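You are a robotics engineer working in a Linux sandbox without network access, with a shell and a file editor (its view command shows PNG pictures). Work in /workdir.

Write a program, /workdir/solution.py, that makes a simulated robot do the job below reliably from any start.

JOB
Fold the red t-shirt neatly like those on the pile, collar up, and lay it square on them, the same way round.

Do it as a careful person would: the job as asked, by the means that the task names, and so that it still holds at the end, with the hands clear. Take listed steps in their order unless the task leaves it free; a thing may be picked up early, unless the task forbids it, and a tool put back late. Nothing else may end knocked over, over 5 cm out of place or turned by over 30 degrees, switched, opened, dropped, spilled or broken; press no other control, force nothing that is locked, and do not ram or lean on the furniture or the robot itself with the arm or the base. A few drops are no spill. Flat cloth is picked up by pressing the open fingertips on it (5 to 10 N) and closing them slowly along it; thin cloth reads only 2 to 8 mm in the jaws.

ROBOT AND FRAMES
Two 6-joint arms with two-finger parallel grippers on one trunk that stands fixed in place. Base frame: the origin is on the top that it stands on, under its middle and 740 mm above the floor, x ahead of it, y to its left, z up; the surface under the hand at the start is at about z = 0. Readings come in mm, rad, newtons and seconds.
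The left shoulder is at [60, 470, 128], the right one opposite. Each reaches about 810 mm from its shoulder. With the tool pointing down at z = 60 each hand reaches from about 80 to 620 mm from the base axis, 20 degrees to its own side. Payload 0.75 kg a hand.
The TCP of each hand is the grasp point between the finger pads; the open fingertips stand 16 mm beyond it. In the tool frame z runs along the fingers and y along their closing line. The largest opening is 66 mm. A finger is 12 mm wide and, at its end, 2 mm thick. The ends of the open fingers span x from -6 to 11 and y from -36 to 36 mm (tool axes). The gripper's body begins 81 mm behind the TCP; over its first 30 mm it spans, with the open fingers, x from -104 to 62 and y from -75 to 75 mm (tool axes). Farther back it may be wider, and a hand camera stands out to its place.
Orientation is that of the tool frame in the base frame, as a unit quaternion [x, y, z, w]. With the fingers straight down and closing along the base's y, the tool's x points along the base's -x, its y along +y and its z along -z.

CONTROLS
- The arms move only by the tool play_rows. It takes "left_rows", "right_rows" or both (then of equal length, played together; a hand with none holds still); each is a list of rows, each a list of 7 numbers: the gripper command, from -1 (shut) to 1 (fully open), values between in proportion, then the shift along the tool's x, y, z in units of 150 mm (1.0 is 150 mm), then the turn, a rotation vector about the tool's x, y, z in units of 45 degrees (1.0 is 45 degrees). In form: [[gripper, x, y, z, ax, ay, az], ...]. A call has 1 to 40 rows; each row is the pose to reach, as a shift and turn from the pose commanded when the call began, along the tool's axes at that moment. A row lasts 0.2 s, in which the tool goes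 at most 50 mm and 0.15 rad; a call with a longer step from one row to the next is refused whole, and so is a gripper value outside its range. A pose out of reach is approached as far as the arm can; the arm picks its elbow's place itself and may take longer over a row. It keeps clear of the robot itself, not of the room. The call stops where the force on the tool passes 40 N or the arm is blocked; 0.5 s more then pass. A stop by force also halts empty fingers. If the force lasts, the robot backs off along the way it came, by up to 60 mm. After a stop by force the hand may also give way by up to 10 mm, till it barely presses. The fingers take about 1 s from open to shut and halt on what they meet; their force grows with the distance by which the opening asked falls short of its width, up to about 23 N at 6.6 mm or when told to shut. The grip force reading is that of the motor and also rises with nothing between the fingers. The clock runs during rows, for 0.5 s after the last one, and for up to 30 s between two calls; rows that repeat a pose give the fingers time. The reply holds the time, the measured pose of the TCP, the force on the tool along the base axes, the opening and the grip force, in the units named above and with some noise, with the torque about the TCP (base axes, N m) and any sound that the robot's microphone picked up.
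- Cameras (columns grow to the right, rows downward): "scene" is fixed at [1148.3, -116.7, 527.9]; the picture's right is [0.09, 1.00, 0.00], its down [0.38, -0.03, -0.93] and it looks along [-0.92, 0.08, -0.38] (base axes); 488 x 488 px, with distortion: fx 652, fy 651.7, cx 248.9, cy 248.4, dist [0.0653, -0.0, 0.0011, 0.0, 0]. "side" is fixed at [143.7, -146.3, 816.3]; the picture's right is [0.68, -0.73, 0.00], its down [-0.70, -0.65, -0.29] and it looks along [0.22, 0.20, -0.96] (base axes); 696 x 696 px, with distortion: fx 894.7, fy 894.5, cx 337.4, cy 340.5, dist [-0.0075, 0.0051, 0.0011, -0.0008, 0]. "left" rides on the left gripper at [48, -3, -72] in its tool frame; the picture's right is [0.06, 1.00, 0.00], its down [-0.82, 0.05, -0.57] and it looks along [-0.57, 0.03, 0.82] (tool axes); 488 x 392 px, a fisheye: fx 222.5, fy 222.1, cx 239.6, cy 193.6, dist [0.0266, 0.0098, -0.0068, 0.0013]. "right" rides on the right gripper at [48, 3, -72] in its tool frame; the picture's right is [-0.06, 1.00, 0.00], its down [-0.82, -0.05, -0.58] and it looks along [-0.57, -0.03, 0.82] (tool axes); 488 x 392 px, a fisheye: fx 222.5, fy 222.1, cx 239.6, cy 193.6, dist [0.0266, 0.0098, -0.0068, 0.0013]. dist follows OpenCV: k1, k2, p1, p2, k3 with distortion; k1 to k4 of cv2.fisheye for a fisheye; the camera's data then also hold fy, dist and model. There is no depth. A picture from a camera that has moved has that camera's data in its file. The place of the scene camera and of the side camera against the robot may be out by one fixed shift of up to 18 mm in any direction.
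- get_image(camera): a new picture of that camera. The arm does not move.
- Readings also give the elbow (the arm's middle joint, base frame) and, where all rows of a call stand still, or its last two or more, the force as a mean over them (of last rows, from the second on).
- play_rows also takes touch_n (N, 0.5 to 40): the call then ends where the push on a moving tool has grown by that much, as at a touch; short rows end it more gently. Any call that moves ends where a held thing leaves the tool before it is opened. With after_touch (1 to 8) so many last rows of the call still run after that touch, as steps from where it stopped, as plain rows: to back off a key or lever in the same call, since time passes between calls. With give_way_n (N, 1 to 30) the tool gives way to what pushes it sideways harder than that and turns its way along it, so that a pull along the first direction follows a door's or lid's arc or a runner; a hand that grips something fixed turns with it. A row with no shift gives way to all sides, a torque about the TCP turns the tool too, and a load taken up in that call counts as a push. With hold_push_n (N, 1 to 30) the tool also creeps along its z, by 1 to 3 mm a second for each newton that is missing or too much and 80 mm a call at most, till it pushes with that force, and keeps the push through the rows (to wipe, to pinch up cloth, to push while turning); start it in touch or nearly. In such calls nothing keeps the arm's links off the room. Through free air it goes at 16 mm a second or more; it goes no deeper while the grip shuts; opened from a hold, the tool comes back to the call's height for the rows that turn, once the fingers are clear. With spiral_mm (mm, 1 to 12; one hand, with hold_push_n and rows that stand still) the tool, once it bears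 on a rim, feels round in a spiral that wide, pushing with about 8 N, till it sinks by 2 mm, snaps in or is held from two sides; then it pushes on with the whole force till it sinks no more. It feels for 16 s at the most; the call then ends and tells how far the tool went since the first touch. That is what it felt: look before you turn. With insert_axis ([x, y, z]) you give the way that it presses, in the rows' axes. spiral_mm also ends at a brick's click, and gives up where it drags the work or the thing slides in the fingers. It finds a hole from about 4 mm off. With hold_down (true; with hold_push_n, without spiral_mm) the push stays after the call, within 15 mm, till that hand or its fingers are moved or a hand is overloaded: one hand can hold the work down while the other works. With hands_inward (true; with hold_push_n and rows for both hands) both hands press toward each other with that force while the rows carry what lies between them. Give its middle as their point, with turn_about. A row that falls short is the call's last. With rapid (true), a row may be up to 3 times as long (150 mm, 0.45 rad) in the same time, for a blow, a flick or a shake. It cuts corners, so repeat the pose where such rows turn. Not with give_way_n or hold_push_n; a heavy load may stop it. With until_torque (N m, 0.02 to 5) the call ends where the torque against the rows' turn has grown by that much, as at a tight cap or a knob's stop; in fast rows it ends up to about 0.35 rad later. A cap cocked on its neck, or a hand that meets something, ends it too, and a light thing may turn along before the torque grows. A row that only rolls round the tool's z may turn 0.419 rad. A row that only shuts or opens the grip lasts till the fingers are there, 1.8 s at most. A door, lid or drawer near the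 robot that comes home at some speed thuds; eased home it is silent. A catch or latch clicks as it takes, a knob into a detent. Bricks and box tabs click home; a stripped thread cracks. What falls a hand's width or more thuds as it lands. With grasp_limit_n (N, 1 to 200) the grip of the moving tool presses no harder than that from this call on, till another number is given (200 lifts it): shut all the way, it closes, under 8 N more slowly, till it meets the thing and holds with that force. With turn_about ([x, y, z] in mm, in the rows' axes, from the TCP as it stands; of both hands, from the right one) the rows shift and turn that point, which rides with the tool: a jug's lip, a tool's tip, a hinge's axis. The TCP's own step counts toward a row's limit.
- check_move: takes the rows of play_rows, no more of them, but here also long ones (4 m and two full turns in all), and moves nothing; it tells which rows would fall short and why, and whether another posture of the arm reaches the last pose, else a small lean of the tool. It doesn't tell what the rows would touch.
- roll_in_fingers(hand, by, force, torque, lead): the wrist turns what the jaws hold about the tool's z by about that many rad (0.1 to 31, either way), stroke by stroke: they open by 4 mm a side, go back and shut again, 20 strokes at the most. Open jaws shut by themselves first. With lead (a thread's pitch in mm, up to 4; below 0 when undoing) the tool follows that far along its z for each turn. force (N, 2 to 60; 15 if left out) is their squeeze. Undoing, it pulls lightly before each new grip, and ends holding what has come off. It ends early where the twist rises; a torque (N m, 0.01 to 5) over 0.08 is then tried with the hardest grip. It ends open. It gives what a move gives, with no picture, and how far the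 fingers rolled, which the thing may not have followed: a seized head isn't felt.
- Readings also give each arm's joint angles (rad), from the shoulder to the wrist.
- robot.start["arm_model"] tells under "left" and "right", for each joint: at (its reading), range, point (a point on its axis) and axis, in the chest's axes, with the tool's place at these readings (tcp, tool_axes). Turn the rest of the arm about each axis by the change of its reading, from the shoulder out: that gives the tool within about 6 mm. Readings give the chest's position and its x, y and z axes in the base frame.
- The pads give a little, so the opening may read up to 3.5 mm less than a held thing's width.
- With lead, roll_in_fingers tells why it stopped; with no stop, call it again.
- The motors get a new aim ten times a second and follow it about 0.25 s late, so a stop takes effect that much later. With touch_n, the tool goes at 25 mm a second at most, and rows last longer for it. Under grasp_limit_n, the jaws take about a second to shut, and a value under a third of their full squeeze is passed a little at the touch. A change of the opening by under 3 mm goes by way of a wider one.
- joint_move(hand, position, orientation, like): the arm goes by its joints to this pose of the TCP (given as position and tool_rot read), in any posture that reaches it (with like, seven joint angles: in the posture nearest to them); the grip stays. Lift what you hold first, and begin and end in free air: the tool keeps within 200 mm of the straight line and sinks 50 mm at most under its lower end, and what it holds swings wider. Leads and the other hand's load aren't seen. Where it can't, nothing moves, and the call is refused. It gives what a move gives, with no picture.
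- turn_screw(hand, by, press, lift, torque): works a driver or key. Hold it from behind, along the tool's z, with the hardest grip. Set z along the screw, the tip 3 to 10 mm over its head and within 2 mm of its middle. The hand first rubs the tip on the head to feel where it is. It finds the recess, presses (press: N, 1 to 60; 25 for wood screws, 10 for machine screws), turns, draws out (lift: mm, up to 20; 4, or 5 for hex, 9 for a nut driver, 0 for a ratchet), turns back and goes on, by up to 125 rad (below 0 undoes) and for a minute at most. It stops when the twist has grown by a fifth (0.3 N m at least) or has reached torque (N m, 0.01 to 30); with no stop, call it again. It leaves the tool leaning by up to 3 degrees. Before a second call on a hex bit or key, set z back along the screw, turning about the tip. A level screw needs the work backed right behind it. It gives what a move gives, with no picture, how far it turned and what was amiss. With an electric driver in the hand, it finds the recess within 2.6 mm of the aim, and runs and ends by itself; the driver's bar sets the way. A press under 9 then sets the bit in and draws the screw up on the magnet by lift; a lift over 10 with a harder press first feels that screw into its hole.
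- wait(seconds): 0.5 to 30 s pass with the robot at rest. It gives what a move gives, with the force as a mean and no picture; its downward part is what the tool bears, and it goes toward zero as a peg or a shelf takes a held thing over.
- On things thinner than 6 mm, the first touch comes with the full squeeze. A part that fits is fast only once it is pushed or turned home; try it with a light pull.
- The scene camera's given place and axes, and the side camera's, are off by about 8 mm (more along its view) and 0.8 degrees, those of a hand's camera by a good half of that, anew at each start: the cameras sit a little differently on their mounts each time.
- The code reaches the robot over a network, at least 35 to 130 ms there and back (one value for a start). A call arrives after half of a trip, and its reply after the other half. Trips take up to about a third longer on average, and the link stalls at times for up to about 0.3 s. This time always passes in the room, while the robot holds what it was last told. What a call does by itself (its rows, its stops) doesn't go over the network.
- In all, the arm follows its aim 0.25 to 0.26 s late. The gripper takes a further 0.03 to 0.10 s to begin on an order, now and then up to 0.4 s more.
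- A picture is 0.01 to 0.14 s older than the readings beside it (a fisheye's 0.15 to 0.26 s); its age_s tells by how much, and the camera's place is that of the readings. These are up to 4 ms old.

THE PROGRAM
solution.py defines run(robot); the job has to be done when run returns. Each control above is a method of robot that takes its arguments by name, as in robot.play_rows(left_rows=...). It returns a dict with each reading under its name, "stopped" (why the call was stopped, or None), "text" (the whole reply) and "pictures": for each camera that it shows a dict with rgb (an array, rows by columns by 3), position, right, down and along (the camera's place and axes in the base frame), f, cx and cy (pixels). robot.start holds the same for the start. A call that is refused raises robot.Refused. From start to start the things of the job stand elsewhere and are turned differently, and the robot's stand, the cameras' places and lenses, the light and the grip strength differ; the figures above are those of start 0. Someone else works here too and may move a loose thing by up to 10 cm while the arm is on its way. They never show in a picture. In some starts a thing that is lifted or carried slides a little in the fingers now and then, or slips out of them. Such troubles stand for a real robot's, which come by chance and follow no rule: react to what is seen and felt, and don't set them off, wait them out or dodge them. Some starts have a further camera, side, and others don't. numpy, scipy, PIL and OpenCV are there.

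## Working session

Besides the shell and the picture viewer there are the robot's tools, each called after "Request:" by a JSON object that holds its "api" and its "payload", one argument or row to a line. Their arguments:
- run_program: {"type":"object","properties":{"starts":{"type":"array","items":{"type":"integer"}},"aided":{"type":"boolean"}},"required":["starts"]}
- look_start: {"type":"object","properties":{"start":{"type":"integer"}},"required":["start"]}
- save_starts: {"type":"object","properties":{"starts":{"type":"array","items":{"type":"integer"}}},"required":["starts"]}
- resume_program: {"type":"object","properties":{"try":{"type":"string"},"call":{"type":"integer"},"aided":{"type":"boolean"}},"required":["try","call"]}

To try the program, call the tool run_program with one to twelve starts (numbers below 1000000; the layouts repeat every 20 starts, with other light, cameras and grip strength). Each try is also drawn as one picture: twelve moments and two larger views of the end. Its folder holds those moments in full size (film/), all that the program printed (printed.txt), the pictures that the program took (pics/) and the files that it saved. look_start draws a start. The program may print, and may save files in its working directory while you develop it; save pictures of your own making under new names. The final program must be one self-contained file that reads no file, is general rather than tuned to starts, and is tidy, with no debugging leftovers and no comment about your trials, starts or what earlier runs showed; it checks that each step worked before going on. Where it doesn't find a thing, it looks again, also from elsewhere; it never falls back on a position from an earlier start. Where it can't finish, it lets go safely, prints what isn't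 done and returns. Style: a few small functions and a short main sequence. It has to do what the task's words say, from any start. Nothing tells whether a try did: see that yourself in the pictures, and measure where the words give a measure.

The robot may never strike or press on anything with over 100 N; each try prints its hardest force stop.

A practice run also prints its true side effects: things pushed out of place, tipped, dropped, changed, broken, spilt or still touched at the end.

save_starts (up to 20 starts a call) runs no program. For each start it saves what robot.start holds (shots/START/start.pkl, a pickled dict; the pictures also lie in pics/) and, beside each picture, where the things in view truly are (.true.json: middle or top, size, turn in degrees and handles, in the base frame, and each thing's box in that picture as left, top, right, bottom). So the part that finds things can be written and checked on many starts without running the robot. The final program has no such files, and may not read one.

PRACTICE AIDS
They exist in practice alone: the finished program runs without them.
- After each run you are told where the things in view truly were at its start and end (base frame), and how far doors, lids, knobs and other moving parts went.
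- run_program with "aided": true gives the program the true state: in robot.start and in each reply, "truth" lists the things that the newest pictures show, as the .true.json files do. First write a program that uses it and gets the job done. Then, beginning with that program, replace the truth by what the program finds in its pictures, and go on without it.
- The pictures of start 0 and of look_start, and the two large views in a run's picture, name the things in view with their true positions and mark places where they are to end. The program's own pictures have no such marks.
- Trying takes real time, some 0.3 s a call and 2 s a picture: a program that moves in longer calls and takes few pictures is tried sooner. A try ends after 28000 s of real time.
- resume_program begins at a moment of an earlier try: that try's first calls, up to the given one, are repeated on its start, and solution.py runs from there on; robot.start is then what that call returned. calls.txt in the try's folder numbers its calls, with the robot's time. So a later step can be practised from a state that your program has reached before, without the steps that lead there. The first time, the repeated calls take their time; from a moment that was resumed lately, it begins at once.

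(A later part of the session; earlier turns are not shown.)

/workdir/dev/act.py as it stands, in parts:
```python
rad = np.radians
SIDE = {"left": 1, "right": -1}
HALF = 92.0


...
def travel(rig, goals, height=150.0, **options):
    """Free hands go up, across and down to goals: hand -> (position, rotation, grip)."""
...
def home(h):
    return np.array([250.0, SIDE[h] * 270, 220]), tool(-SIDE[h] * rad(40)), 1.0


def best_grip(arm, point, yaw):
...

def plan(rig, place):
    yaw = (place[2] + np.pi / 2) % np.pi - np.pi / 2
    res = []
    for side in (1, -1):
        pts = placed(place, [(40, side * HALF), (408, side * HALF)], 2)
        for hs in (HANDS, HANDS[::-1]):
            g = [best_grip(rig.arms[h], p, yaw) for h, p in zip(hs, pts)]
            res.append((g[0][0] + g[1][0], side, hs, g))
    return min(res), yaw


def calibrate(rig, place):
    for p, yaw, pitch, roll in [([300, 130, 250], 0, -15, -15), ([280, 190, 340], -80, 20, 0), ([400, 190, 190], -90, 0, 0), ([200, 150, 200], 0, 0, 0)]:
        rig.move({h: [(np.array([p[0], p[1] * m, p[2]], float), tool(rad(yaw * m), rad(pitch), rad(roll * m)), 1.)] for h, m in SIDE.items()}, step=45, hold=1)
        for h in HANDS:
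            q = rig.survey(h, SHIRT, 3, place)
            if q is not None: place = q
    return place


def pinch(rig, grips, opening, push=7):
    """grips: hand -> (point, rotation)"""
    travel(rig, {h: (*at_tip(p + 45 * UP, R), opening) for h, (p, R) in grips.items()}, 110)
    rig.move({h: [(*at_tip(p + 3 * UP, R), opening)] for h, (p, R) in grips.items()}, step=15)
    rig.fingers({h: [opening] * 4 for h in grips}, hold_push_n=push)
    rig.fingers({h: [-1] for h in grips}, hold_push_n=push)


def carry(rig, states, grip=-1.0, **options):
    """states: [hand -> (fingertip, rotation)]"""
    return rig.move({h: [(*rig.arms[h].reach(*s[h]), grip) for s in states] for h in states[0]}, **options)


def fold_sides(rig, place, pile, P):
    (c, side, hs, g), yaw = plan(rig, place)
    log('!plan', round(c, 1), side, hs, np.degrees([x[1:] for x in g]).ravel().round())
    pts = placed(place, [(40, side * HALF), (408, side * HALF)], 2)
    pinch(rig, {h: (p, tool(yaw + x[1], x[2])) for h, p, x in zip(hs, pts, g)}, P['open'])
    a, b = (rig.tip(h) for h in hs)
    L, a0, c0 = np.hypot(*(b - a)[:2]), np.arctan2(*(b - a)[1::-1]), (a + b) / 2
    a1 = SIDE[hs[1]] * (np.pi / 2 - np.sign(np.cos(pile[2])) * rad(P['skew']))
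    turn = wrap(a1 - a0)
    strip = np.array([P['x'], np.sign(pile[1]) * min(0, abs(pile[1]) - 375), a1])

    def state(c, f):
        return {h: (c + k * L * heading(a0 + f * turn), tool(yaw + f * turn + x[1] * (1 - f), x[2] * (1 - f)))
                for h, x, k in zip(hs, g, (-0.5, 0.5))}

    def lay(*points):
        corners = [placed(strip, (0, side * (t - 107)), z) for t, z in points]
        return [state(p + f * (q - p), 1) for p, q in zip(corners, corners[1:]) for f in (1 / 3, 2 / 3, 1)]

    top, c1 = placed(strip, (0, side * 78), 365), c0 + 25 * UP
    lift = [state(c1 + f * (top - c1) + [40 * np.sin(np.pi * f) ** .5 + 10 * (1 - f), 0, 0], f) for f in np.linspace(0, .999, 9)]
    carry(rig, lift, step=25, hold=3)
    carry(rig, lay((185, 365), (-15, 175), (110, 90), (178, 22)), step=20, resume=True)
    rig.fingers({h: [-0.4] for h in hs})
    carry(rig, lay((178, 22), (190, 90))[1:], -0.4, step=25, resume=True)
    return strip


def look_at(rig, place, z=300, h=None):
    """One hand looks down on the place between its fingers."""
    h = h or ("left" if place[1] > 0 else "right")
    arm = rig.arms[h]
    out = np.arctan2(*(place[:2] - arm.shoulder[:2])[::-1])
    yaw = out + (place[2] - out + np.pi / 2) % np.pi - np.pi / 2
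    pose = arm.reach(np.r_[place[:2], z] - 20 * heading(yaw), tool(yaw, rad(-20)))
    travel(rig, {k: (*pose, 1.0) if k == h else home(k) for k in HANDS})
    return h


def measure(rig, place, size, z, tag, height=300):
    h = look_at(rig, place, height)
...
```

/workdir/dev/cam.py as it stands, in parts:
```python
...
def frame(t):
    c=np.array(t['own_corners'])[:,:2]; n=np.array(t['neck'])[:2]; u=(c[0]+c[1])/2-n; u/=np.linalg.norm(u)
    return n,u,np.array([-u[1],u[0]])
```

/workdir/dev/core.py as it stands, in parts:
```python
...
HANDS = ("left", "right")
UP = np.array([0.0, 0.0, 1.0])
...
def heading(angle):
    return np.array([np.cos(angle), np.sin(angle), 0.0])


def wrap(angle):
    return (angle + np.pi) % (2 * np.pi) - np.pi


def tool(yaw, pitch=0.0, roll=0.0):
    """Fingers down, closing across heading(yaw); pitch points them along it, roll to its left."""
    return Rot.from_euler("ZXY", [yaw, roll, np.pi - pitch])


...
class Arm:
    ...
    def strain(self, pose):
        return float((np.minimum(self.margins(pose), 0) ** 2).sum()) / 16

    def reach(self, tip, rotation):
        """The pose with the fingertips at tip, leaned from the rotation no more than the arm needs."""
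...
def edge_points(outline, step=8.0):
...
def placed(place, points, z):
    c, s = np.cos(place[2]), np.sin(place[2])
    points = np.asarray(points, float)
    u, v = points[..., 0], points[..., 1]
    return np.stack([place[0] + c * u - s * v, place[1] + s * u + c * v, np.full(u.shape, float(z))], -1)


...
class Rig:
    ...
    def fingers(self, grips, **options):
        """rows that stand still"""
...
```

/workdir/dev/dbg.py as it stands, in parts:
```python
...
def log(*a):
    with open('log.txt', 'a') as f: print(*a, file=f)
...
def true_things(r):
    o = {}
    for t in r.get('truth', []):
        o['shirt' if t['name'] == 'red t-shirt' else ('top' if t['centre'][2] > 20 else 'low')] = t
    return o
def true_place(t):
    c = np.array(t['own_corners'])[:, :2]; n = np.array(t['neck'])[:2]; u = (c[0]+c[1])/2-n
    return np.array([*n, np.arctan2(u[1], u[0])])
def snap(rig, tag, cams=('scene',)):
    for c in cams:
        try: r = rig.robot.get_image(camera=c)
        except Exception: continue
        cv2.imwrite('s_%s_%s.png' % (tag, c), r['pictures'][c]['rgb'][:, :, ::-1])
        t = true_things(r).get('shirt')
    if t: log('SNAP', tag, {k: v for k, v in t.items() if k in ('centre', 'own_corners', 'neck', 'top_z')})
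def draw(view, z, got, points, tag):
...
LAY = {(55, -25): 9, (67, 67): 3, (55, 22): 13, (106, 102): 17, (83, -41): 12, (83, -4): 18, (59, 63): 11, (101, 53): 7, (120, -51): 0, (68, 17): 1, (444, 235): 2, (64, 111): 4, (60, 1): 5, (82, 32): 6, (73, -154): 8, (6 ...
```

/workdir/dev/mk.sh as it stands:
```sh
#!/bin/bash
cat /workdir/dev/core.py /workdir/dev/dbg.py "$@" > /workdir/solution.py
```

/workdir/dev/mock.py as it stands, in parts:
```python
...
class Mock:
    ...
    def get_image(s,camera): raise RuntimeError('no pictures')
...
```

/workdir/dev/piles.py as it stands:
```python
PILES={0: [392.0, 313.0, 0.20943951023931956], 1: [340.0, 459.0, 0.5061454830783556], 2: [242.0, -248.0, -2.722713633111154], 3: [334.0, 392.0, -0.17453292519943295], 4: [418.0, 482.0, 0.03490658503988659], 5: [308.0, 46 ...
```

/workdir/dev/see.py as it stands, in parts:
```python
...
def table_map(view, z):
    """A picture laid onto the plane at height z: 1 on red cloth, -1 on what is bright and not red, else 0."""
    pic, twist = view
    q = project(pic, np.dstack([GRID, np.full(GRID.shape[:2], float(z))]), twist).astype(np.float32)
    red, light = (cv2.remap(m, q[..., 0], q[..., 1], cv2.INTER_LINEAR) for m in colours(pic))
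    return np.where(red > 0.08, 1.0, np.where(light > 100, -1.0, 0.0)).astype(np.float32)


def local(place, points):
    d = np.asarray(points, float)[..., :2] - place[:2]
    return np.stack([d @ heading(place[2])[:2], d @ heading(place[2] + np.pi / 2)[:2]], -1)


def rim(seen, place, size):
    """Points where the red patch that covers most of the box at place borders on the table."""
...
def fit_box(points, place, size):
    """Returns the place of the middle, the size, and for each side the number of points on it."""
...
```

View /workdir/view/a.png

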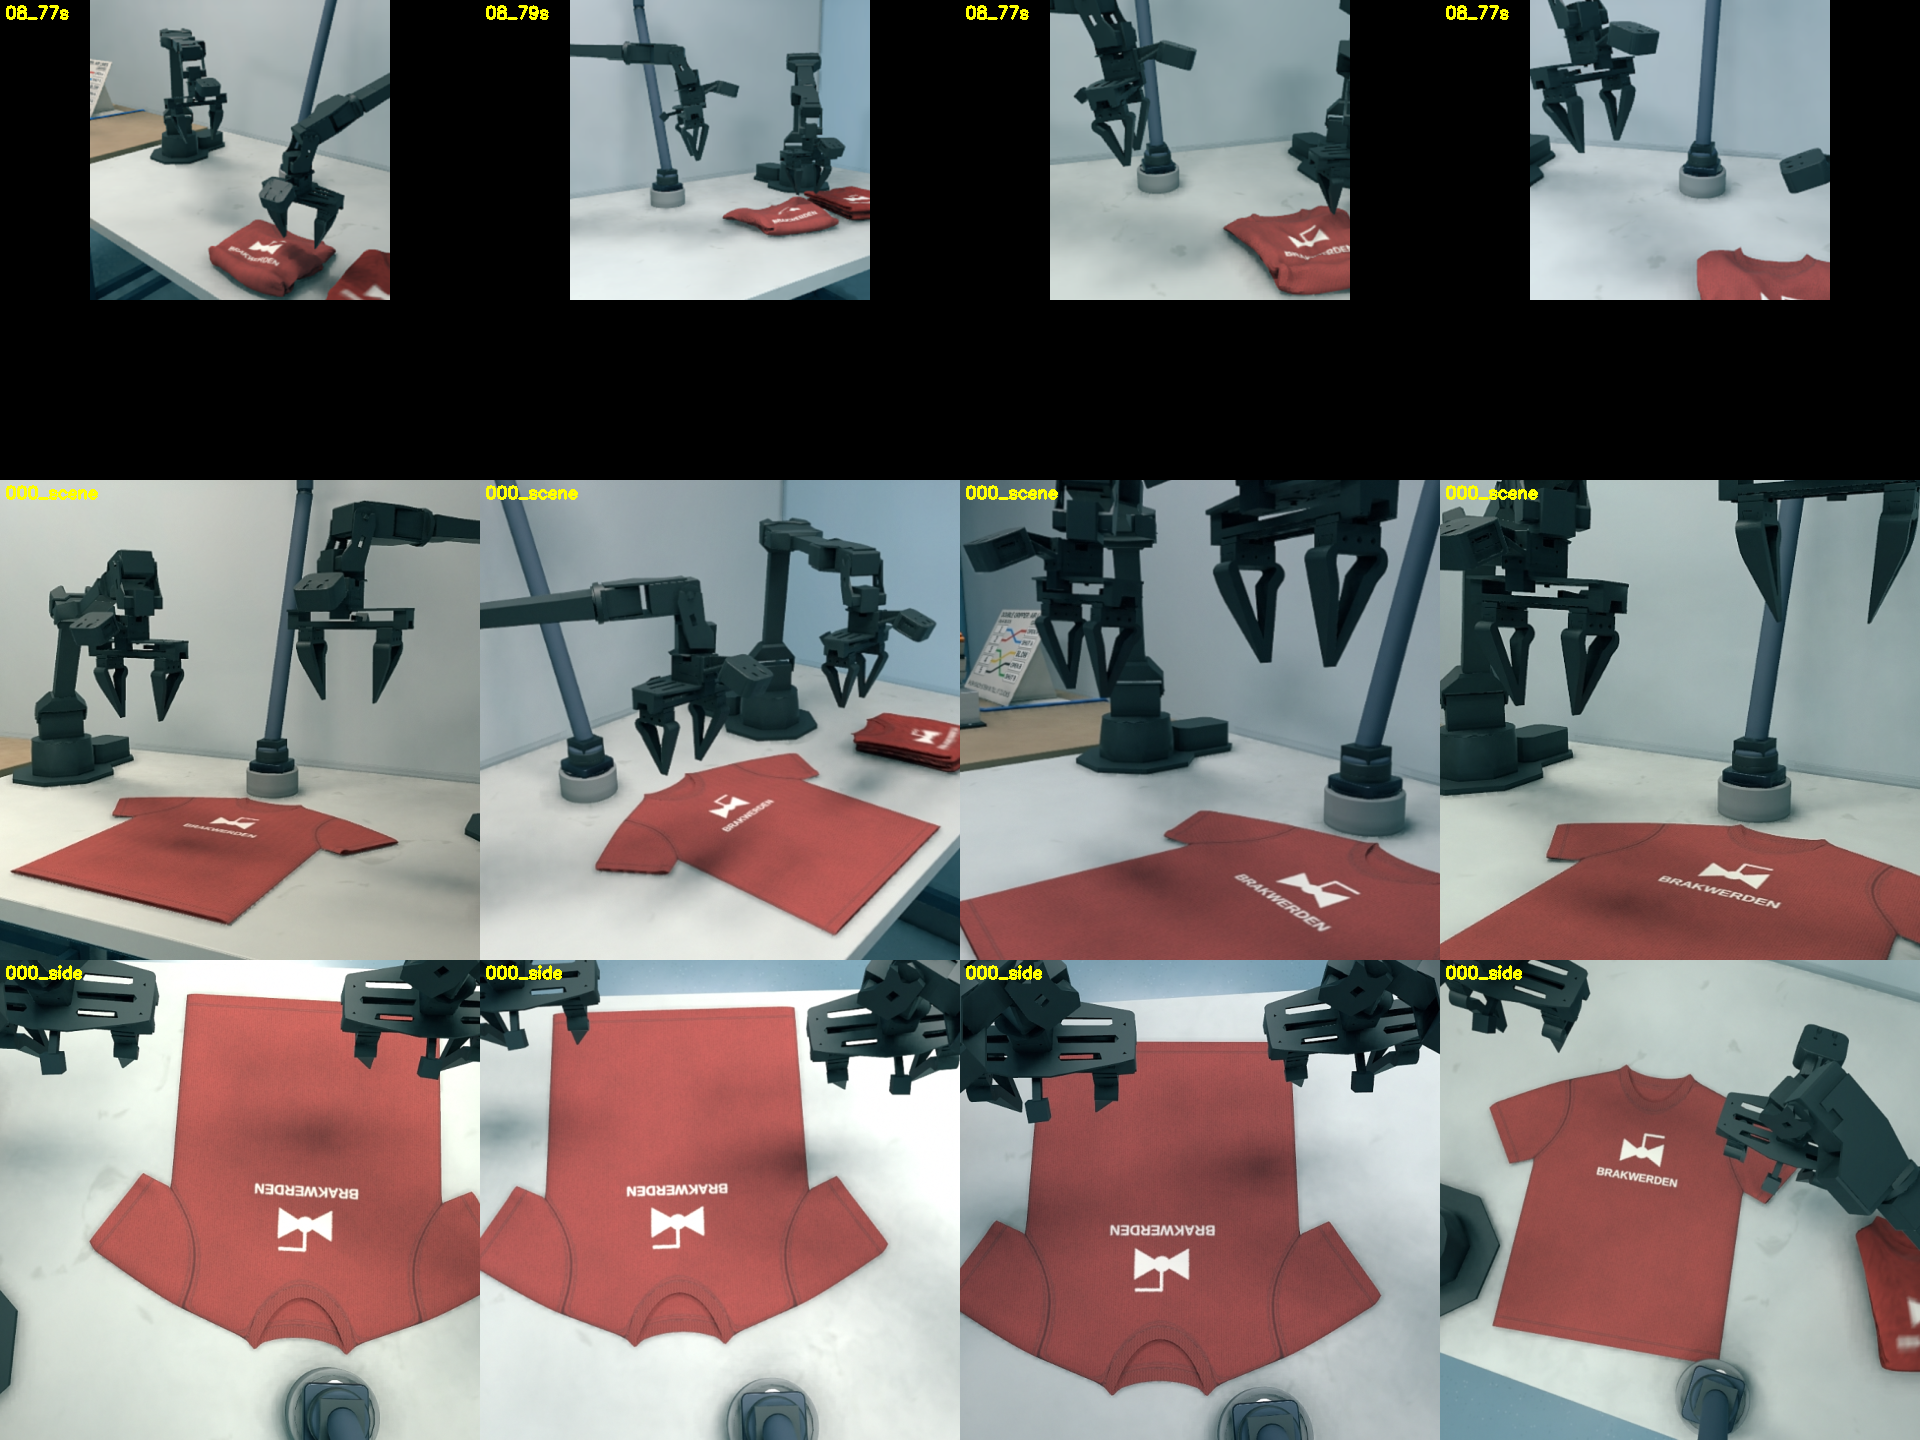

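```bash
cd /workdir; python3 - <<'E'
s=open('dev/act.py').read()
a=s.index('def plan(rig'); b=s.index('def calibrate')
s=s[:a]+'''def plan(rig, place, half):
    yaw = (place[2] + np.pi / 2) % np.pi - np.pi / 2
    res = []
    for side in (1, -1):
        pts = placed(place, [(40, side * half), (408, side * half)], 2)
        for hs in (HANDS, HANDS[::-1]):
            g = [best_grip(rig.arms[h], p, yaw) for h, p in zip(hs, pts)]
            res.append((g[0][0] + g[1][0], side, hs, g))
    return min(res), yaw


'''+s[b:]
a=s.index('def fold_sides')
s=s[:a]+'''def fold_sides(rig, place, pile, P):
    half = P['half']
    (c, side, hs, g), yaw = plan(rig, place, half)
    log('!plan', round(c, 1), side, hs, np.degrees([x[1:] for x in g]).ravel().round())
    pts = placed(place, [(40, side * half), (408, side * half)], 2)
    pinch(rig, {h: (p, tool(yaw + x[1], x[2])) for h, p, x in zip(hs, pts, g)}, P['open'])
    a, b = (rig.tip(h) for h in hs)
    L, a0, c0 = np.hypot(*(b - a)[:2]), np.arctan2(*(b - a)[1::-1]), (a + b) / 2
    a1 = SIDE[hs[1]] * (np.pi / 2 - np.sign(np.cos(pile[2])) * rad(P['skew']))
    turn = wrap(a1 - a0)
    strip = np.array([P['x'], np.sign(pile[1]) * P['y'], a1])
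    inward = -np.sign(np.cos(yaw - a0)) * rad(P['inward'])

    def state(c, f):
        return {h: (c + k * L * heading(a0 + f * turn), tool(yaw + f * turn + x[1] * (1 - f), x[2] * (1 - f) - 2 * k * f * inward))
                for h, x, k in zip(hs, g, (-0.5, 0.5))}

    def lay(*points):
        corners = [placed(strip, (0, side * (t - 15)), z) for t, z in points]
        return [state(p + f * (q - p), 1) for p, q in zip(corners, corners[1:]) for f in (1 / 3, 2 / 3, 1)]

    way = [(93, 273 + half), (-15 - half, 2 * half - 9), (18, half - 2), (half - 6, 22)]
    top, c1 = placed(strip, (0, side * 78), way[0][1]), c0 + 25 * UP
    lift = [state(c1 + f * (top - c1) + [25 * np.sin(np.pi * f) ** .5 + 10 * (1 - f), 0, 0], f) for f in np.linspace(0, .999, 9)]
    carry(rig, lift, step=25, hold=3)
    carry(rig, lay(*way), step=20, resume=True)
    rig.fingers({h: [-0.4] for h in hs})
    carry(rig, lay(way[-1], (half + 6, 90))[1:], -0.4, step=25, resume=True)
    return strip


def look_pose(arm, target, axis, distance):
    """A pose whose camera has the target in the middle of its picture, with the axis running between the fingers."""
    options = []
    for yaw in (axis, axis + np.pi):
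        for pitch in range(-30, 21, 5):
            rotation = tool(yaw, rad(pitch))
            pose = target - rotation.apply(CAMERA + distance * GAZE), rotation
            off = wrap(yaw - np.arctan2(*(target - arm.shoulder)[1::-1]))
            options.append((arm.strain(pose) + ((pitch + 30) / 25) ** 2 + off**2 / 4, pose))
    return min(options, key=lambda o: o[0])


CAMERA, GAZE = np.array([48.0, 0, -72]), np.array([-0.5, 0, 0.866])


def look_at(rig, place, z, distance):
    poses = {h: look_pose(rig.arms[h], np.r_[place[:2], z], place[2], distance) for h in HANDS}
    h = min(HANDS, key=lambda k: poses[k][0] + np.hypot(*(place[:2] - rig.arms[k].shoulder[:2])) / 300)
    travel(rig, {k: (*poses[h][1], 1.0) if k == h else home(k) for k in HANDS})
    return h


def measure(rig, place, size, z, tag, distance=380):
    h = look_at(rig, place, z, distance)
    view = rig.view(h)
    seen = table_map(view, z)
    points = rim(seen, place, size)
    got = fit_box(points, place, size)
    draw(view, z, got, points, tag)
    return got


def fold_state(frame, c, width, pitch=27):
    """Both hands on a line across the frame's heading, leaning toward each other."""
    side = {h: SIDE[h] * frame for h in HANDS}
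    return {h: (placed(c[[0, 1, 3]], (0, side[h] * width), c[2]), tool(c[3] - side[h] * np.pi / 2, rad(pitch))) for h in HANDS}


def spot(place, u, z):
    return np.r_[placed(place, (u, 0), z), place[2]]


def stage(rig, pile, width):
    """The place nearest to the pile's own where both hands can lay the shirt on it."""
    facing, options = np.sign(np.cos(pile[2])), []
    inward = heading(pile[2] + np.pi / 2)[:2]
    inward *= -np.sign(inward[1] * pile[1])
    spots = [pile] + [np.array([x, np.sign(pile[1]) * y, pile[2]]) for x in range(280, 401, 20) for y in range(200, 261, 20)]
    for place in spots:
        way = place[:2] - pile[:2]
        cost = np.hypot(*way) / 100 + (max(0, np.hypot(*way) * 0.85 - way @ inward) / 10) ** 2
        for u, z in ((-118, 304), (110, 62)):
            for h, (tip, rotation) in fold_state(facing, spot(place, u, z), width).items():
                pose = rig.arms[h].reach(tip, rotation)
                cost += rig.arms[h].strain(pose) + (max(0, np.degrees(np.arccos(-pose[1].apply(UP)[2])) - 45) / 10) ** 2
        options.append((cost, place))
    cost, place = min(options, key=lambda o: o[0])
    log('!stage', round(cost, 1), pile[:2], place[:2])
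    return place


def slide(rig, place, goal):
    """Push the pile by the side of its lowest shirt, with the open fingertips."""
    h = "left" if place[1] + goal[1] > 0 else "right"
    way = local(place, goal)
    side = -np.sign(way[1])
    u = np.clip(-way[0] / abs(way[1]) * 95, -65, 65)
    yaw = -SIDE[h] * np.sign(np.cos(place[2])) * np.pi / 2
    pitch = rad(25 if side * yaw < 0 else -28)

    def at(frame, gap, z):
        return {h: (placed(frame, (u, side * (95 + gap)), z), tool(frame[2] + yaw, pitch))}

    travel(rig, {h: (*rig.arms[h].reach(*at(place, 35, 100)[h]), 1.0)}, 140)
    carry(rig, [at(place, 35, 8)], 1.0, step=20)
    carry(rig, [at(place + f * (goal - place), 6, 8) for f in np.linspace(0, 1, 5)], 1.0, step=14, resume=True)
    carry(rig, [at(goal, 35, 15), at(goal, 45, 110)], 1.0, step=25, resume=True)


def halve(rig, strip, park, P, z0=0.):
    facing, W = np.sign(np.cos(park[2])), P['w']
    pinch(rig, fold_state(facing, spot(strip, P['u'], 5), W), P['open2'])
    a, b = rig.tip('left'), rig.tip('right')
    W = np.hypot(*(a - b)[:2]) / 2
    c0 = np.r_[(a + b) / 2, park[2] + wrap(strip[2] - park[2])]
    top, c1 = spot(park, -118, z0 + 262), np.r_[c0[:2], 240, c0[3]]

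    def way(*spots):
        return [fold_state(facing, p + f * (q - p), W) for p, q in zip(spots, spots[1:]) for f in (0.2, 0.4, 0.6, 0.8, 1)]

    carry(rig, way(c0, c1, top), step=25, hold=3)
    snap(rig, '3hang', ('scene',))
    end = spot(park, P['end'], z0 + P['zend'])
    carry(rig, way(top, spot(park, -100, z0 + 225), end), step=20, resume=True)
    rig.fingers({h: [P['let']] for h in HANDS})
    if P['sweep']:
        carry(rig, [fold_state(facing, spot(park, P['end'] + P['sweep'], z0 + P['zend'] + 5), W)], P['let'], step=10, resume=True)
    carry(rig, way(end + np.r_[P['sweep'] * heading(park[2]), 0], spot(park, P['end'] + P['sweep'] + 10, z0 + 110))[2:], P['let'], step=25, resume=True)
'''
open('dev/act.py','w').write(s)
E
cat > dev/e7.py <<'E'
def mock_setup(m, l):
    global measure, pile_truth
    Rig.survey = lambda self, h, o, z, place: None
    def measure(rig, place, size, z, tag, distance=380):
        look_at(rig, place, z, distance); return place, np.array(size), None
    pile_truth = lambda rig, tag: None
def pile_truth(rig, tag):
    log('PILE', tag, [(k, t['centre'], t.get('yaw'), t.get('top_z')) for k, t in true_things(rig.robot.get_image(camera='left' if rig.sg > 0 else 'right')).items()])
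def begin(robot):
    T = true_things(robot.start); rig = Rig(robot)
    tp = true_place(T['shirt']); s = LAY[(int(tp[0]), int(tp[1]))]
    pile = np.array(PILES[s]); rig.sg = np.sign(pile[1])
    place = calibrate(rig, tp+[3, -3, 0.01])
    log('layout', s, 'place error', (place-tp)[:2].round(1), np.degrees(place[2]-tp[2]).round(1))
    pickle.dump({h: a.error for h, a in rig.arms.items()}, open('cal.pkl', 'wb'))
    return rig, s, place, pile
VAR = {3: dict(half=76), 13: dict(half=82), 9: dict(half=82, sweep=35), 12: dict(half=76, sweep=35), 7: dict(half=82, open2=0., let=-0.5),
       0: dict(half=88, open2=0., let=-0.5, sweep=30), 6: dict(half=82, zend=16), 1: dict(half=82, zend=40), 2: dict(half=82, let=0.2), 17: dict(half=70), 5: dict(half=82, u=6), 19: dict(half=82, u=6, sweep=20, end=115)}
def run(robot):
    rig, s, place, pile = begin(robot)
    P = dict(open=0.6, skew=62, x=310, y=-45, inward=10, half=82, u=-4, open2=0.5, end=104, zend=26, let=-0.3, sweep=0)
    P.update(VAR.get(s, {}))
    strip = fold_sides(rig, place, pile, P)
    if np.sign(pile[1]) == 0: return
    measure(rig, pile, (229, 189), 38, '2pile'); pile_truth(rig, 'before')
    goal = stage(rig, pile, P['half']-20)
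    if np.hypot(*(goal-pile)[:2]) > 1:
        slide(rig, pile, goal)
    now, _, _ = measure(rig, goal, (229, 189), 38, '3pile'); pile_truth(rig, 'staged')
    strip, size, _ = measure(rig, strip, (445, 2*P['half']), 6, '1strip', 430)
    P['w'] = max(57, size[1]/2-20)
    halve(rig, strip, now, P, 42.)
    measure(rig, now, (229, 189), 55, '8laid'); pile_truth(rig, 'laid')
    snap(rig, '8laid', ('scene',))
    if np.hypot(*(goal-pile)[:2]) > 1:
        slide(rig, now, pile)
    measure(rig, pile, (229, 189), 55, '9done'); pile_truth(rig, 'done')
    travel(rig, {h: home(h) for h in HANDS})
E
dev/mk.sh dev/see.py dev/act.py dev/piles.py dev/e7.py; time python3 dev/mock.py
```

```text
layout 0 calls 35 rows 375 !plan 2.0 1 ('right', 'left') [  0.   0. -10.  25.] !stage 3.0 [392. 313.] [340. 200.]
layout 1 calls 34 rows 396 !plan 0.0 1 ('right', 'left') [0. 0. 0. 0.] !stage 10.0 [340. 459.] [300. 200.]
layout 2 calls 26 rows 271 !plan 0.6 1 ('left', 'right') [  0.   0.   0. -15.] !stage 3.0 [ 242. -248.] [ 242. -248.]
     halve 571 7 {'l linkpole': (6, -11)}
     travel 394 18 {'l linkpole': (0, -11), 'l bodypole': (4, -8)}
layout 3 calls 34 rows 384 !plan 0.1 -1 ('left', 'right') [0. 0. 0. 5.] !stage 2.0 [334. 392.] [300. 200.]
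     travel 394 19 {'hands': (17, 15)}
     pinch 433 3 {'hands': (2, 14)}
     pinch 434 4 {'hands': (0, 14)}
     pinch 435 1 {'hands': (0, 14)}
     halve 564 28 {'hands': (0, 15)}
layout 4 calls 34 rows 410 !plan 1.0 -1 ('right', 'left') [ 0.  0.  0. 20.] !stage 2.9 [418. 482.] [300. 220.]
layout 5 calls 34 rows 391 !plan 0.0 1 ('right', 'left') [0. 0. 0. 0.] !stage 3.8 [308. 460.] [280. 200.]
     travel 394 18 {'l bend': (17, -2)}
layout 6 calls 34 rows 411 !plan 0.2 -1 ('left', 'right') [ 0.  0.  0. 10.] !stage 3.7 [319. 549.] [280. 200.]
layout 7 calls 34 rows 387 !plan 2.0 -1 ('left', 'right') [ 0.  0. 10. 25.] !stage 2.3 [346. 432.] [320. 220.]
layout 8 calls 34 rows 369 !plan 1.0 1 ('right', 'left') [  0. -20.   0.   0.] !stage 0.8 [268. 295.] [280. 220.]
layout 9 calls 35 rows 380 !plan 0.1 1 ('right', 'left') [ 0. -5.  0.  0.] !stage 2.4 [344. 394.] [320. 200.]
layout 10 calls 34 rows 399 !plan 1.0 -1 ('left', 'right') [ 0.  0.  0. 20.] !stage 2.5 [366. 451.] [280. 220.]
layout 11 calls 34 rows 383 !plan 0.6 -1 ('left', 'right') [ 0.  0.  0. 15.] !stage 1.9 [327. 384.] [320. 200.]
layout 12 calls 35 rows 387 !plan 0.0 1 ('right', 'left') [0. 0. 0. 0.] !stage 2.2 [394. 402.] [320. 200.]
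     travel 394 19 {'hands': (18, 16)}
     pinch 433 3 {'hands': (2, 15)}
     pinch 434 4 {'hands': (3, 15)}
     pinch 435 1 {'hands': (0, 15)}
     halve 564 28 {'hands': (0, 15)}
layout 13 calls 34 rows 393 !plan 0.6 1 ('right', 'left') [0. 0. 0. 0.] !stage 2.3 [329. 444.] [300. 220.]
layout 14 calls 34 rows 394 !plan 0.6 -1 ('left', 'right') [ 0.  0.  0. 15.] !stage 14.1 [383. 373.] [320. 200.]
layout 15 calls 34 rows 407 !plan 1.0 -1 ('left', 'right') [ 0.  0.  0. 20.] !stage 3.8 [393. 470.] [300. 200.]
layout 16 calls 34 rows 409 !plan 1.6 -1 ('left', 'right') [ 0.  0.  0. 25.] !stage 3.1 [373. 495.] [300. 200.]
layout 17 calls 34 rows 416 !plan 1.4 -1 ('right', 'left') [  0.   0. -10.  20.] !stage 3.5 [369. 534.] [280. 200.]
     travel 394 19 {'hands': (18, 16)}
     pinch 433 3 {'hands': (2, 15)}
     pinch 434 4 {'hands': (3, 15)}
     pinch 435 1 {'hands': (0, 15)}
     halve 564 28 {'hands': (0, 15)}
layout 18 calls 34 rows 384 !plan 0.0 1 ('right', 'left') [0. 0. 0. 0.] !stage 2.4 [312. 417.] [280. 200.]
layout 19 calls 35 rows 380 !plan 0.4 1 ('left', 'right') [ 0. -5.  0. 10.] !stage 1.5 [313. 364.] [280. 220.]
real	0m20.389s
user	0m39.603s
sys	0m0.296s
```

```bash
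cd /workdir; python3 - <<'E'
s=open('dev/act.py').read()
s=s.replace("def fold_state(frame, c, width, pitch=27):","def fold_state(frame, c, width):")
s=s.replace("    side = {h: SIDE[h] * frame for h in HANDS}\n","    side, pitch = {h: SIDE[h] * frame for h in HANDS}, 22 + 0.65 * max(0, 70 - width)\n")
s=s.replace("def stage(rig, pile, width):","def stage(rig, pile, strip, width):")
s=s.replace("range(200, 261, 20)]","range(180, 281, 20)]")
s=s.replace("        for u, z in ((-118, 304), (110, 62)):","        gap = (np.abs(local(strip, placed(place, edge_points(PILE)[0], 0))) - (225, 90)).max(1).min()\n        cost += (max(0, 25 - gap) / 5) ** 2\n        for u, z in ((-118, 304), (110, 62)):")
s=s.replace("HALF = 92.0\n","PILE = np.array([(-115, -95), (-115, 95), (115, 95), (115, -95)], float)\n")
open('dev/act.py','w').write(s)
E
sed -i 's/stage(rig, pile, P/stage(rig, pile, strip, P/; s/y=-45/y=-60/' dev/e7.py; dev/mk.sh dev/see.py dev/act.py dev/piles.py dev/e7.py; python3 dev/mock.py | sed 's/!plan.*!stage//'
```

```text
layout 0 calls 35 rows 373  5.3 [392. 313.] [340. 220.]
layout 1 calls 34 rows 398  7.4 [340. 459.] [300. 180.]
layout 2 calls 26 rows 270  3.0 [ 242. -248.] [ 242. -248.]
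     halve 573 7 {'l linkpole': (6, -11)}
     travel 394 18 {'l linkpole': (0, -11), 'l bodypole': (4, -8)}
layout 3 calls 34 rows 387  2.0 [334. 392.] [340. 200.]
layout 4 calls 34 rows 414  2.9 [418. 482.] [300. 220.]
layout 5 calls 34 rows 394  5.0 [308. 460.] [280. 220.]
     travel 394 18 {'l bend': (17, -2)}
layout 6 calls 34 rows 415  3.7 [319. 549.] [340. 180.]
layout 7 calls 34 rows 391  2.4 [346. 432.] [320. 220.]
layout 8 calls 34 rows 369  0.8 [268. 295.] [280. 220.]
layout 9 calls 35 rows 382  2.7 [344. 394.] [280. 220.]
layout 10 calls 34 rows 394  3.8 [366. 451.] [300. 240.]
layout 11 calls 34 rows 387  1.9 [327. 384.] [340. 200.]
layout 12 calls 35 rows 387  2.5 [394. 402.] [300. 220.]
layout 13 calls 34 rows 394  2.3 [329. 444.] [280. 220.]
layout 14 calls 34 rows 395  28.1 [383. 373.] [340. 200.]
     travel 394 23 {'r straight': (6, -6)}
layout 15 calls 34 rows 402  8.2 [393. 470.] [340. 220.]
layout 16 calls 34 rows 405  4.7 [373. 495.] [300. 240.]
layout 17 calls 34 rows 419  3.5 [369. 534.] [280. 200.]
layout 18 calls 34 rows 384  2.5 [312. 417.] [280. 200.]
layout 19 calls 35 rows 380  2.3 [313. 364.] [320. 220.]
```

Request:
{"api": "run_program", "payload": {
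  "starts": [3,13,9,12,7,0,6,1,2,17,5,19],
  "aided": true
}}

```text
start 3: the program ran to its end; ended at 107 s after 53 calls; force stops 0; side effects: none; picture: runs/009_start3/film.png
truly, at the start (base frame, mm): red t-shirt middle [269.0, 44.0, 2.0], its own corners (two of the hem, then the upper outer ends) [[480.0, -148.0, 2.0], [518.0, 182.0, 2.0], [184.0, 308.0, 3.0], [126.0, -194.0, 3.0]], the middle of its top edge [67.0, 67.0, 2.0], 100% lying open; folded red t-shirt middle [334.0, 392.0, 31.0], turned 80.0 degrees; folded red t-shirt middle [337.0, 405.0, 10.0], turned 78.0 degrees
truly, at the end (base frame, mm): red t-shirt middle [361.0, 396.0, 59.0], its own corners (two of the hem, then the upper outer ends) [[275.0, 398.0, 49.0], [298.0, 466.0, 56.0], [302.0, 366.0, 59.0], [321.0, 450.0, 65.0]], the middle of its top edge [255.0, 425.0, 43.0], 25% lying open; folded red t-shirt middle [343.0, 387.0, 31.0], turned 80.0 degrees; folded red t-shirt middle [346.0, 396.0, 10.0], turned 77.0 degrees

start 13: the program ran to its end; ended at 114 s after 53 calls; force stops 0; side effects: none; picture: runs/009_start13/film.png
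truly, at the start (base frame, mm): red t-shirt middle [257.0, 45.0, 2.0], its own corners (two of the hem, then the upper outer ends) [[506.0, -93.0, 2.0], [467.0, 238.0, 2.0], [113.0, 283.0, 3.0], [173.0, -219.0, 3.0]], the middle of its top edge [55.0, 22.0, 2.0], 100% lying open; folded red t-shirt middle [329.0, 444.0, 31.0], turned 92.0 degrees; folded red t-shirt middle [329.0, 452.0, 10.0], turned 89.0 degrees
truly, at the end (base frame, mm): red t-shirt middle [335.0, 447.0, 59.0], its own corners (two of the hem, then the upper outer ends) [[261.0, 411.0, 43.0], [263.0, 476.0, 46.0], [285.0, 450.0, 61.0], [255.0, 477.0, 51.0]], the middle of its top edge [226.0, 445.0, 43.0], 26% lying open; folded red t-shirt middle [317.0, 440.0, 31.0], turned 92.0 degrees; folded red t-shirt middle [317.0, 445.0, 10.0], turned 90.0 degrees

start 9: the program ran to its end; ended at 109 s after 54 calls; force stops 0; side effects: none; picture: runs/009_start9/film.png
truly, at the start (base frame, mm): red t-shirt middle [258.0, -15.0, 2.0], its own corners (two of the hem, then the upper outer ends) [[497.0, -171.0, 2.0], [481.0, 162.0, 2.0], [131.0, 231.0, 3.0], [155.0, -273.0, 3.0]], the middle of its top edge [55.0, -25.0, 2.0], 100% lying open; folded red t-shirt middle [344.0, 394.0, 31.0], turned 70.0 degrees; folded red t-shirt middle [349.0, 399.0, 10.0], turned 68.0 degrees
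truly, at the end (base frame, mm): red t-shirt middle [378.0, 372.0, 58.0], its own corners (two of the hem, then the upper outer ends) [[290.0, 349.0, 45.0], [317.0, 420.0, 45.0], [311.0, 353.0, 51.0], [315.0, 429.0, 50.0]], the middle of its top edge [274.0, 414.0, 43.0], 27% lying open; folded red t-shirt middle [351.0, 386.0, 31.0], turned 71.0 degrees; folded red t-shirt middle [356.0, 386.0, 10.0], turned 68.0 degrees

start 12: the program ran to its end; ended at 115 s after 54 calls; force stops 0; side effects: none; picture: runs/009_start12/film.png
truly, at the start (base frame, mm): red t-shirt middle [282.0, 0.0, 2.0], its own corners (two of the hem, then the upper outer ends) [[542.0, -117.0, 2.0], [476.0, 209.0, 2.0], [119.0, 224.0, 3.0], [220.0, -270.0, 3.0]], the middle of its top edge [83.0, -41.0, 2.0], 100% lying open; folded red t-shirt middle [394.0, 402.0, 31.0], turned 94.0 degrees; folded red t-shirt middle [392.0, 408.0, 10.0], turned 91.0 degrees
truly, at the end (base frame, mm): red t-shirt middle [391.0, 393.0, 58.0], its own corners (two of the hem, then the upper outer ends) [[304.0, 370.0, 48.0], [295.0, 418.0, 44.0], [321.0, 351.0, 52.0], [346.0, 434.0, 56.0]], the middle of its top edge [285.0, 393.0, 43.0], 25% lying open; folded red t-shirt middle [373.0, 385.0, 31.0], turned 94.0 degrees; folded red t-shirt middle [370.0, 388.0, 10.0], turned 91.0 degrees

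start 7: the program ran to its end; ended at 108 s after 53 calls; force stops 0; side effects: none; picture: runs/009_start7/film.png
truly, at the start (base frame, mm): red t-shirt middle [304.0, 62.0, 2.0], its own corners (two of the hem, then the upper outer ends) [[542.0, -95.0, 2.0], [528.0, 238.0, 2.0], [178.0, 309.0, 3.0], [200.0, -195.0, 3.0]], the middle of its top edge [101.0, 53.0, 2.0], 100% lying open; folded red t-shirt middle [346.0, 432.0, 31.0], turned 83.0 degrees; folded red t-shirt middle [349.0, 447.0, 10.0], turned 80.0 degrees
truly, at the end (base frame, mm): red t-shirt middle [351.0, 433.0, 55.0], its own corners (two of the hem, then the upper outer ends) [[245.0, 327.0, 44.0], [331.0, 526.0, 14.0], [283.0, 492.0, 43.0], [260.0, 401.0, 43.0]], the middle of its top edge [248.0, 428.0, 45.0], 30% lying open; folded red t-shirt middle [344.0, 425.0, 31.0], turned 83.0 degrees; folded red t-shirt middle [344.0, 433.0, 10.0], turned 81.0 degrees

start 0: the program ran to its end; ended at 107 s after 54 calls; force stops 1, the hardest at 40 N; side effects: lw pile was pushed out of place; picture: runs/009_start0/film.png
truly, at the start (base frame, mm): red t-shirt middle [323.0, -59.0, 2.0], its own corners (two of the hem, then the upper outer ends) [[548.0, -234.0, 2.0], [560.0, 99.0, 2.0], [217.0, 198.0, 3.0], [199.0, -307.0, 3.0]], the middle of its top edge [120.0, -51.0, 2.0], 100% lying open; folded red t-shirt middle [392.0, 313.0, 31.0], turned 102.0 degrees; folded red t-shirt middle [389.0, 315.0, 10.0], turned 99.0 degrees
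truly, at the end (base frame, mm): red t-shirt middle [391.0, 245.0, 57.0], its own corners (two of the hem, then the upper outer ends) [[335.0, 142.0, 47.0], [326.0, 308.0, 40.0], [305.0, 276.0, 48.0], [324.0, 219.0, 47.0]], the middle of its top edge [290.0, 212.0, 43.0], 31% lying open; folded red t-shirt middle [394.0, 231.0, 31.0], turned 106.0 degrees; folded red t-shirt middle [392.0, 232.0, 10.0], turned 104.0 degrees

start 6: the program ran to its end; ended at 116 s after 53 calls; force stops 0; side effects: lw pile was pushed out of place; picture: runs/009_start6/film.png
truly, at the start (base frame, mm): red t-shirt middle [285.0, 27.0, 2.0], its own corners (two of the hem, then the upper outer ends) [[512.0, -145.0, 2.0], [521.0, 187.0, 2.0], [177.0, 282.0, 3.0], [164.0, -222.0, 3.0]], the middle of its top edge [82.0, 32.0, 2.0], 100% lying open; folded red t-shirt middle [319.0, 549.0, 31.0], turned 71.0 degrees; folded red t-shirt middle [324.0, 555.0, 10.0], turned 69.0 degrees
truly, at the end (base frame, mm): red t-shirt middle [412.0, 505.0, 58.0], its own corners (two of the hem, then the upper outer ends) [[307.0, 517.0, 46.0], [374.0, 593.0, 50.0], [383.0, 518.0, 55.0], [374.0, 575.0, 61.0]], the middle of its top edge [332.0, 579.0, 43.0], 27% lying open; folded red t-shirt middle [393.0, 515.0, 31.0], turned 55.0 degrees; folded red t-shirt middle [400.0, 510.0, 10.0], turned 52.0 degrees

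start 1: the program ran to its end; ended at 115 s after 53 calls; force stops 0; side effects: lw pile was pushed out of place; picture: runs/009_start1/film.png
truly, at the start (base frame, mm): red t-shirt middle [271.0, 11.0, 2.0], its own corners (two of the hem, then the upper outer ends) [[497.0, -162.0, 2.0], [507.0, 171.0, 2.0], [164.0, 267.0, 3.0], [149.0, -238.0, 3.0]], the middle of its top edge [68.0, 17.0, 2.0], 100% lying open; folded red t-shirt middle [340.0, 459.0, 31.0], turned 119.0 degrees; folded red t-shirt middle [338.0, 470.0, 10.0], turned 116.0 degrees
truly, at the end (base frame, mm): red t-shirt middle [404.0, 472.0, 52.0], its own corners (two of the hem, then the upper outer ends) [[314.0, 457.0, 19.0], [321.0, 536.0, 25.0], [346.0, 414.0, 40.0], [367.0, 508.0, 54.0]], the middle of its top edge [308.0, 473.0, 10.0], 25% lying open; folded red t-shirt middle [447.0, 511.0, 31.0], turned 135.0 degrees; folded red t-shirt middle [447.0, 511.0, 10.0], turned 132.0 degrees

start 2: the program ran to its end; ended at 107 s after 53 calls; force stops 2, the hardest at 48 N; side effects: none; picture: runs/009_start2/film.png
truly, at the start (base frame, mm): red t-shirt middle [244.0, 203.0, 2.0], its own corners (two of the hem, then the upper outer ends) [[-11.0, 331.0, 2.0], [42.0, 2.0, 2.0], [397.0, -28.0, 3.0], [317.0, 470.0, 3.0]], the middle of its top edge [444.0, 235.0, 2.0], 100% lying open; folded red t-shirt middle [242.0, -248.0, 31.0], turned -66.0 degrees; folded red t-shirt middle [244.0, -258.0, 10.0], turned -69.0 degrees
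truly, at the end (base frame, mm): red t-shirt middle [215.0, -258.0, 55.0], its own corners (two of the hem, then the upper outer ends) [[295.0, -186.0, 45.0], [328.0, -241.0, 47.0], [257.0, -194.0, 55.0], [274.0, -259.0, 50.0]], the middle of its top edge [312.0, -214.0, 52.0], 26% lying open; folded red t-shirt middle [241.0, -247.0, 31.0], turned -65.0 degrees; folded red t-shirt middle [244.0, -256.0, 10.0], turned -68.0 degrees

start 17: the program ran to its end; ended at 118 s after 53 calls; force stops 0; side effects: lw pile was pushed out of place; picture: runs/009_start17/film.png
truly, at the start (base frame, mm): red t-shirt middle [309.0, 103.0, 2.0], its own corners (two of the hem, then the upper outer ends) [[541.0, -63.0, 2.0], [540.0, 270.0, 2.0], [193.0, 355.0, 3.0], [195.0, -150.0, 3.0]], the middle of its top edge [106.0, 102.0, 2.0], 100% lying open; folded red t-shirt middle [369.0, 534.0, 31.0], turned 98.0 degrees; folded red t-shirt middle [367.0, 537.0, 10.0], turned 96.0 degrees
truly, at the end (base frame, mm): red t-shirt middle [446.0, 554.0, 55.0], its own corners (two of the hem, then the upper outer ends) [[365.0, 595.0, 19.0], [392.0, 614.0, 42.0], [384.0, 595.0, 52.0], [427.0, 608.0, 66.0]], the middle of its top edge [350.0, 584.0, 17.0], 24% lying open; folded red t-shirt middle [499.0, 550.0, 31.0], turned 114.0 degrees; folded red t-shirt middle [495.0, 548.0, 10.0], turned 111.0 degrees

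start 5: the program ran to its end; ended at 108 s after 53 calls; force stops 0; side effects: none; picture: runs/009_start5/film.png
truly, at the start (base frame, mm): red t-shirt middle [262.0, 25.0, 2.0], its own corners (two of the hem, then the upper outer ends) [[512.0, -112.0, 2.0], [472.0, 218.0, 2.0], [118.0, 262.0, 3.0], [178.0, -239.0, 3.0]], the middle of its top edge [60.0, 1.0, 2.0], 100% lying open; folded red t-shirt middle [308.0, 460.0, 31.0], turned 61.0 degrees; folded red t-shirt middle [315.0, 462.0, 10.0], turned 59.0 degrees
truly, at the end (base frame, mm): red t-shirt middle [337.0, 446.0, 55.0], its own corners (two of the hem, then the upper outer ends) [[250.0, 460.0, 49.0], [330.0, 557.0, 37.0], [260.0, 465.0, 58.0], [304.0, 480.0, 47.0]], the middle of its top edge [235.0, 506.0, 43.0], 30% lying open; folded red t-shirt middle [315.0, 456.0, 31.0], turned 60.0 degrees; folded red t-shirt middle [320.0, 453.0, 10.0], turned 58.0 degrees

start 19: the program ran to its end; ended at 109 s after 54 calls; force stops 0; side effects: none; picture: runs/009_start19/film.png
truly, at the start (base frame, mm): red t-shirt middle [287.0, -149.0, 2.0], its own corners (two of the hem, then the upper outer ends) [[546.0, -269.0, 2.0], [483.0, 58.0, 2.0], [127.0, 77.0, 3.0], [222.0, -418.0, 3.0]], the middle of its top edge [88.0, -187.0, 2.0], 100% lying open; folded red t-shirt middle [313.0, 364.0, 31.0], turned 95.0 degrees; folded red t-shirt middle [311.0, 370.0, 10.0], turned 92.0 degrees
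truly, at the end (base frame, mm): red t-shirt middle [347.0, 355.0, 59.0], its own corners (two of the hem, then the upper outer ends) [[275.0, 288.0, 44.0], [266.0, 417.0, 49.0], [301.0, 290.0, 64.0], [290.0, 358.0, 43.0]], the middle of its top edge [231.0, 349.0, 43.0], 27% lying open; folded red t-shirt middle [315.0, 355.0, 31.0], turned 93.0 degrees; folded red t-shirt middle [313.0, 359.0, 10.0], turned 91.0 degrees
```

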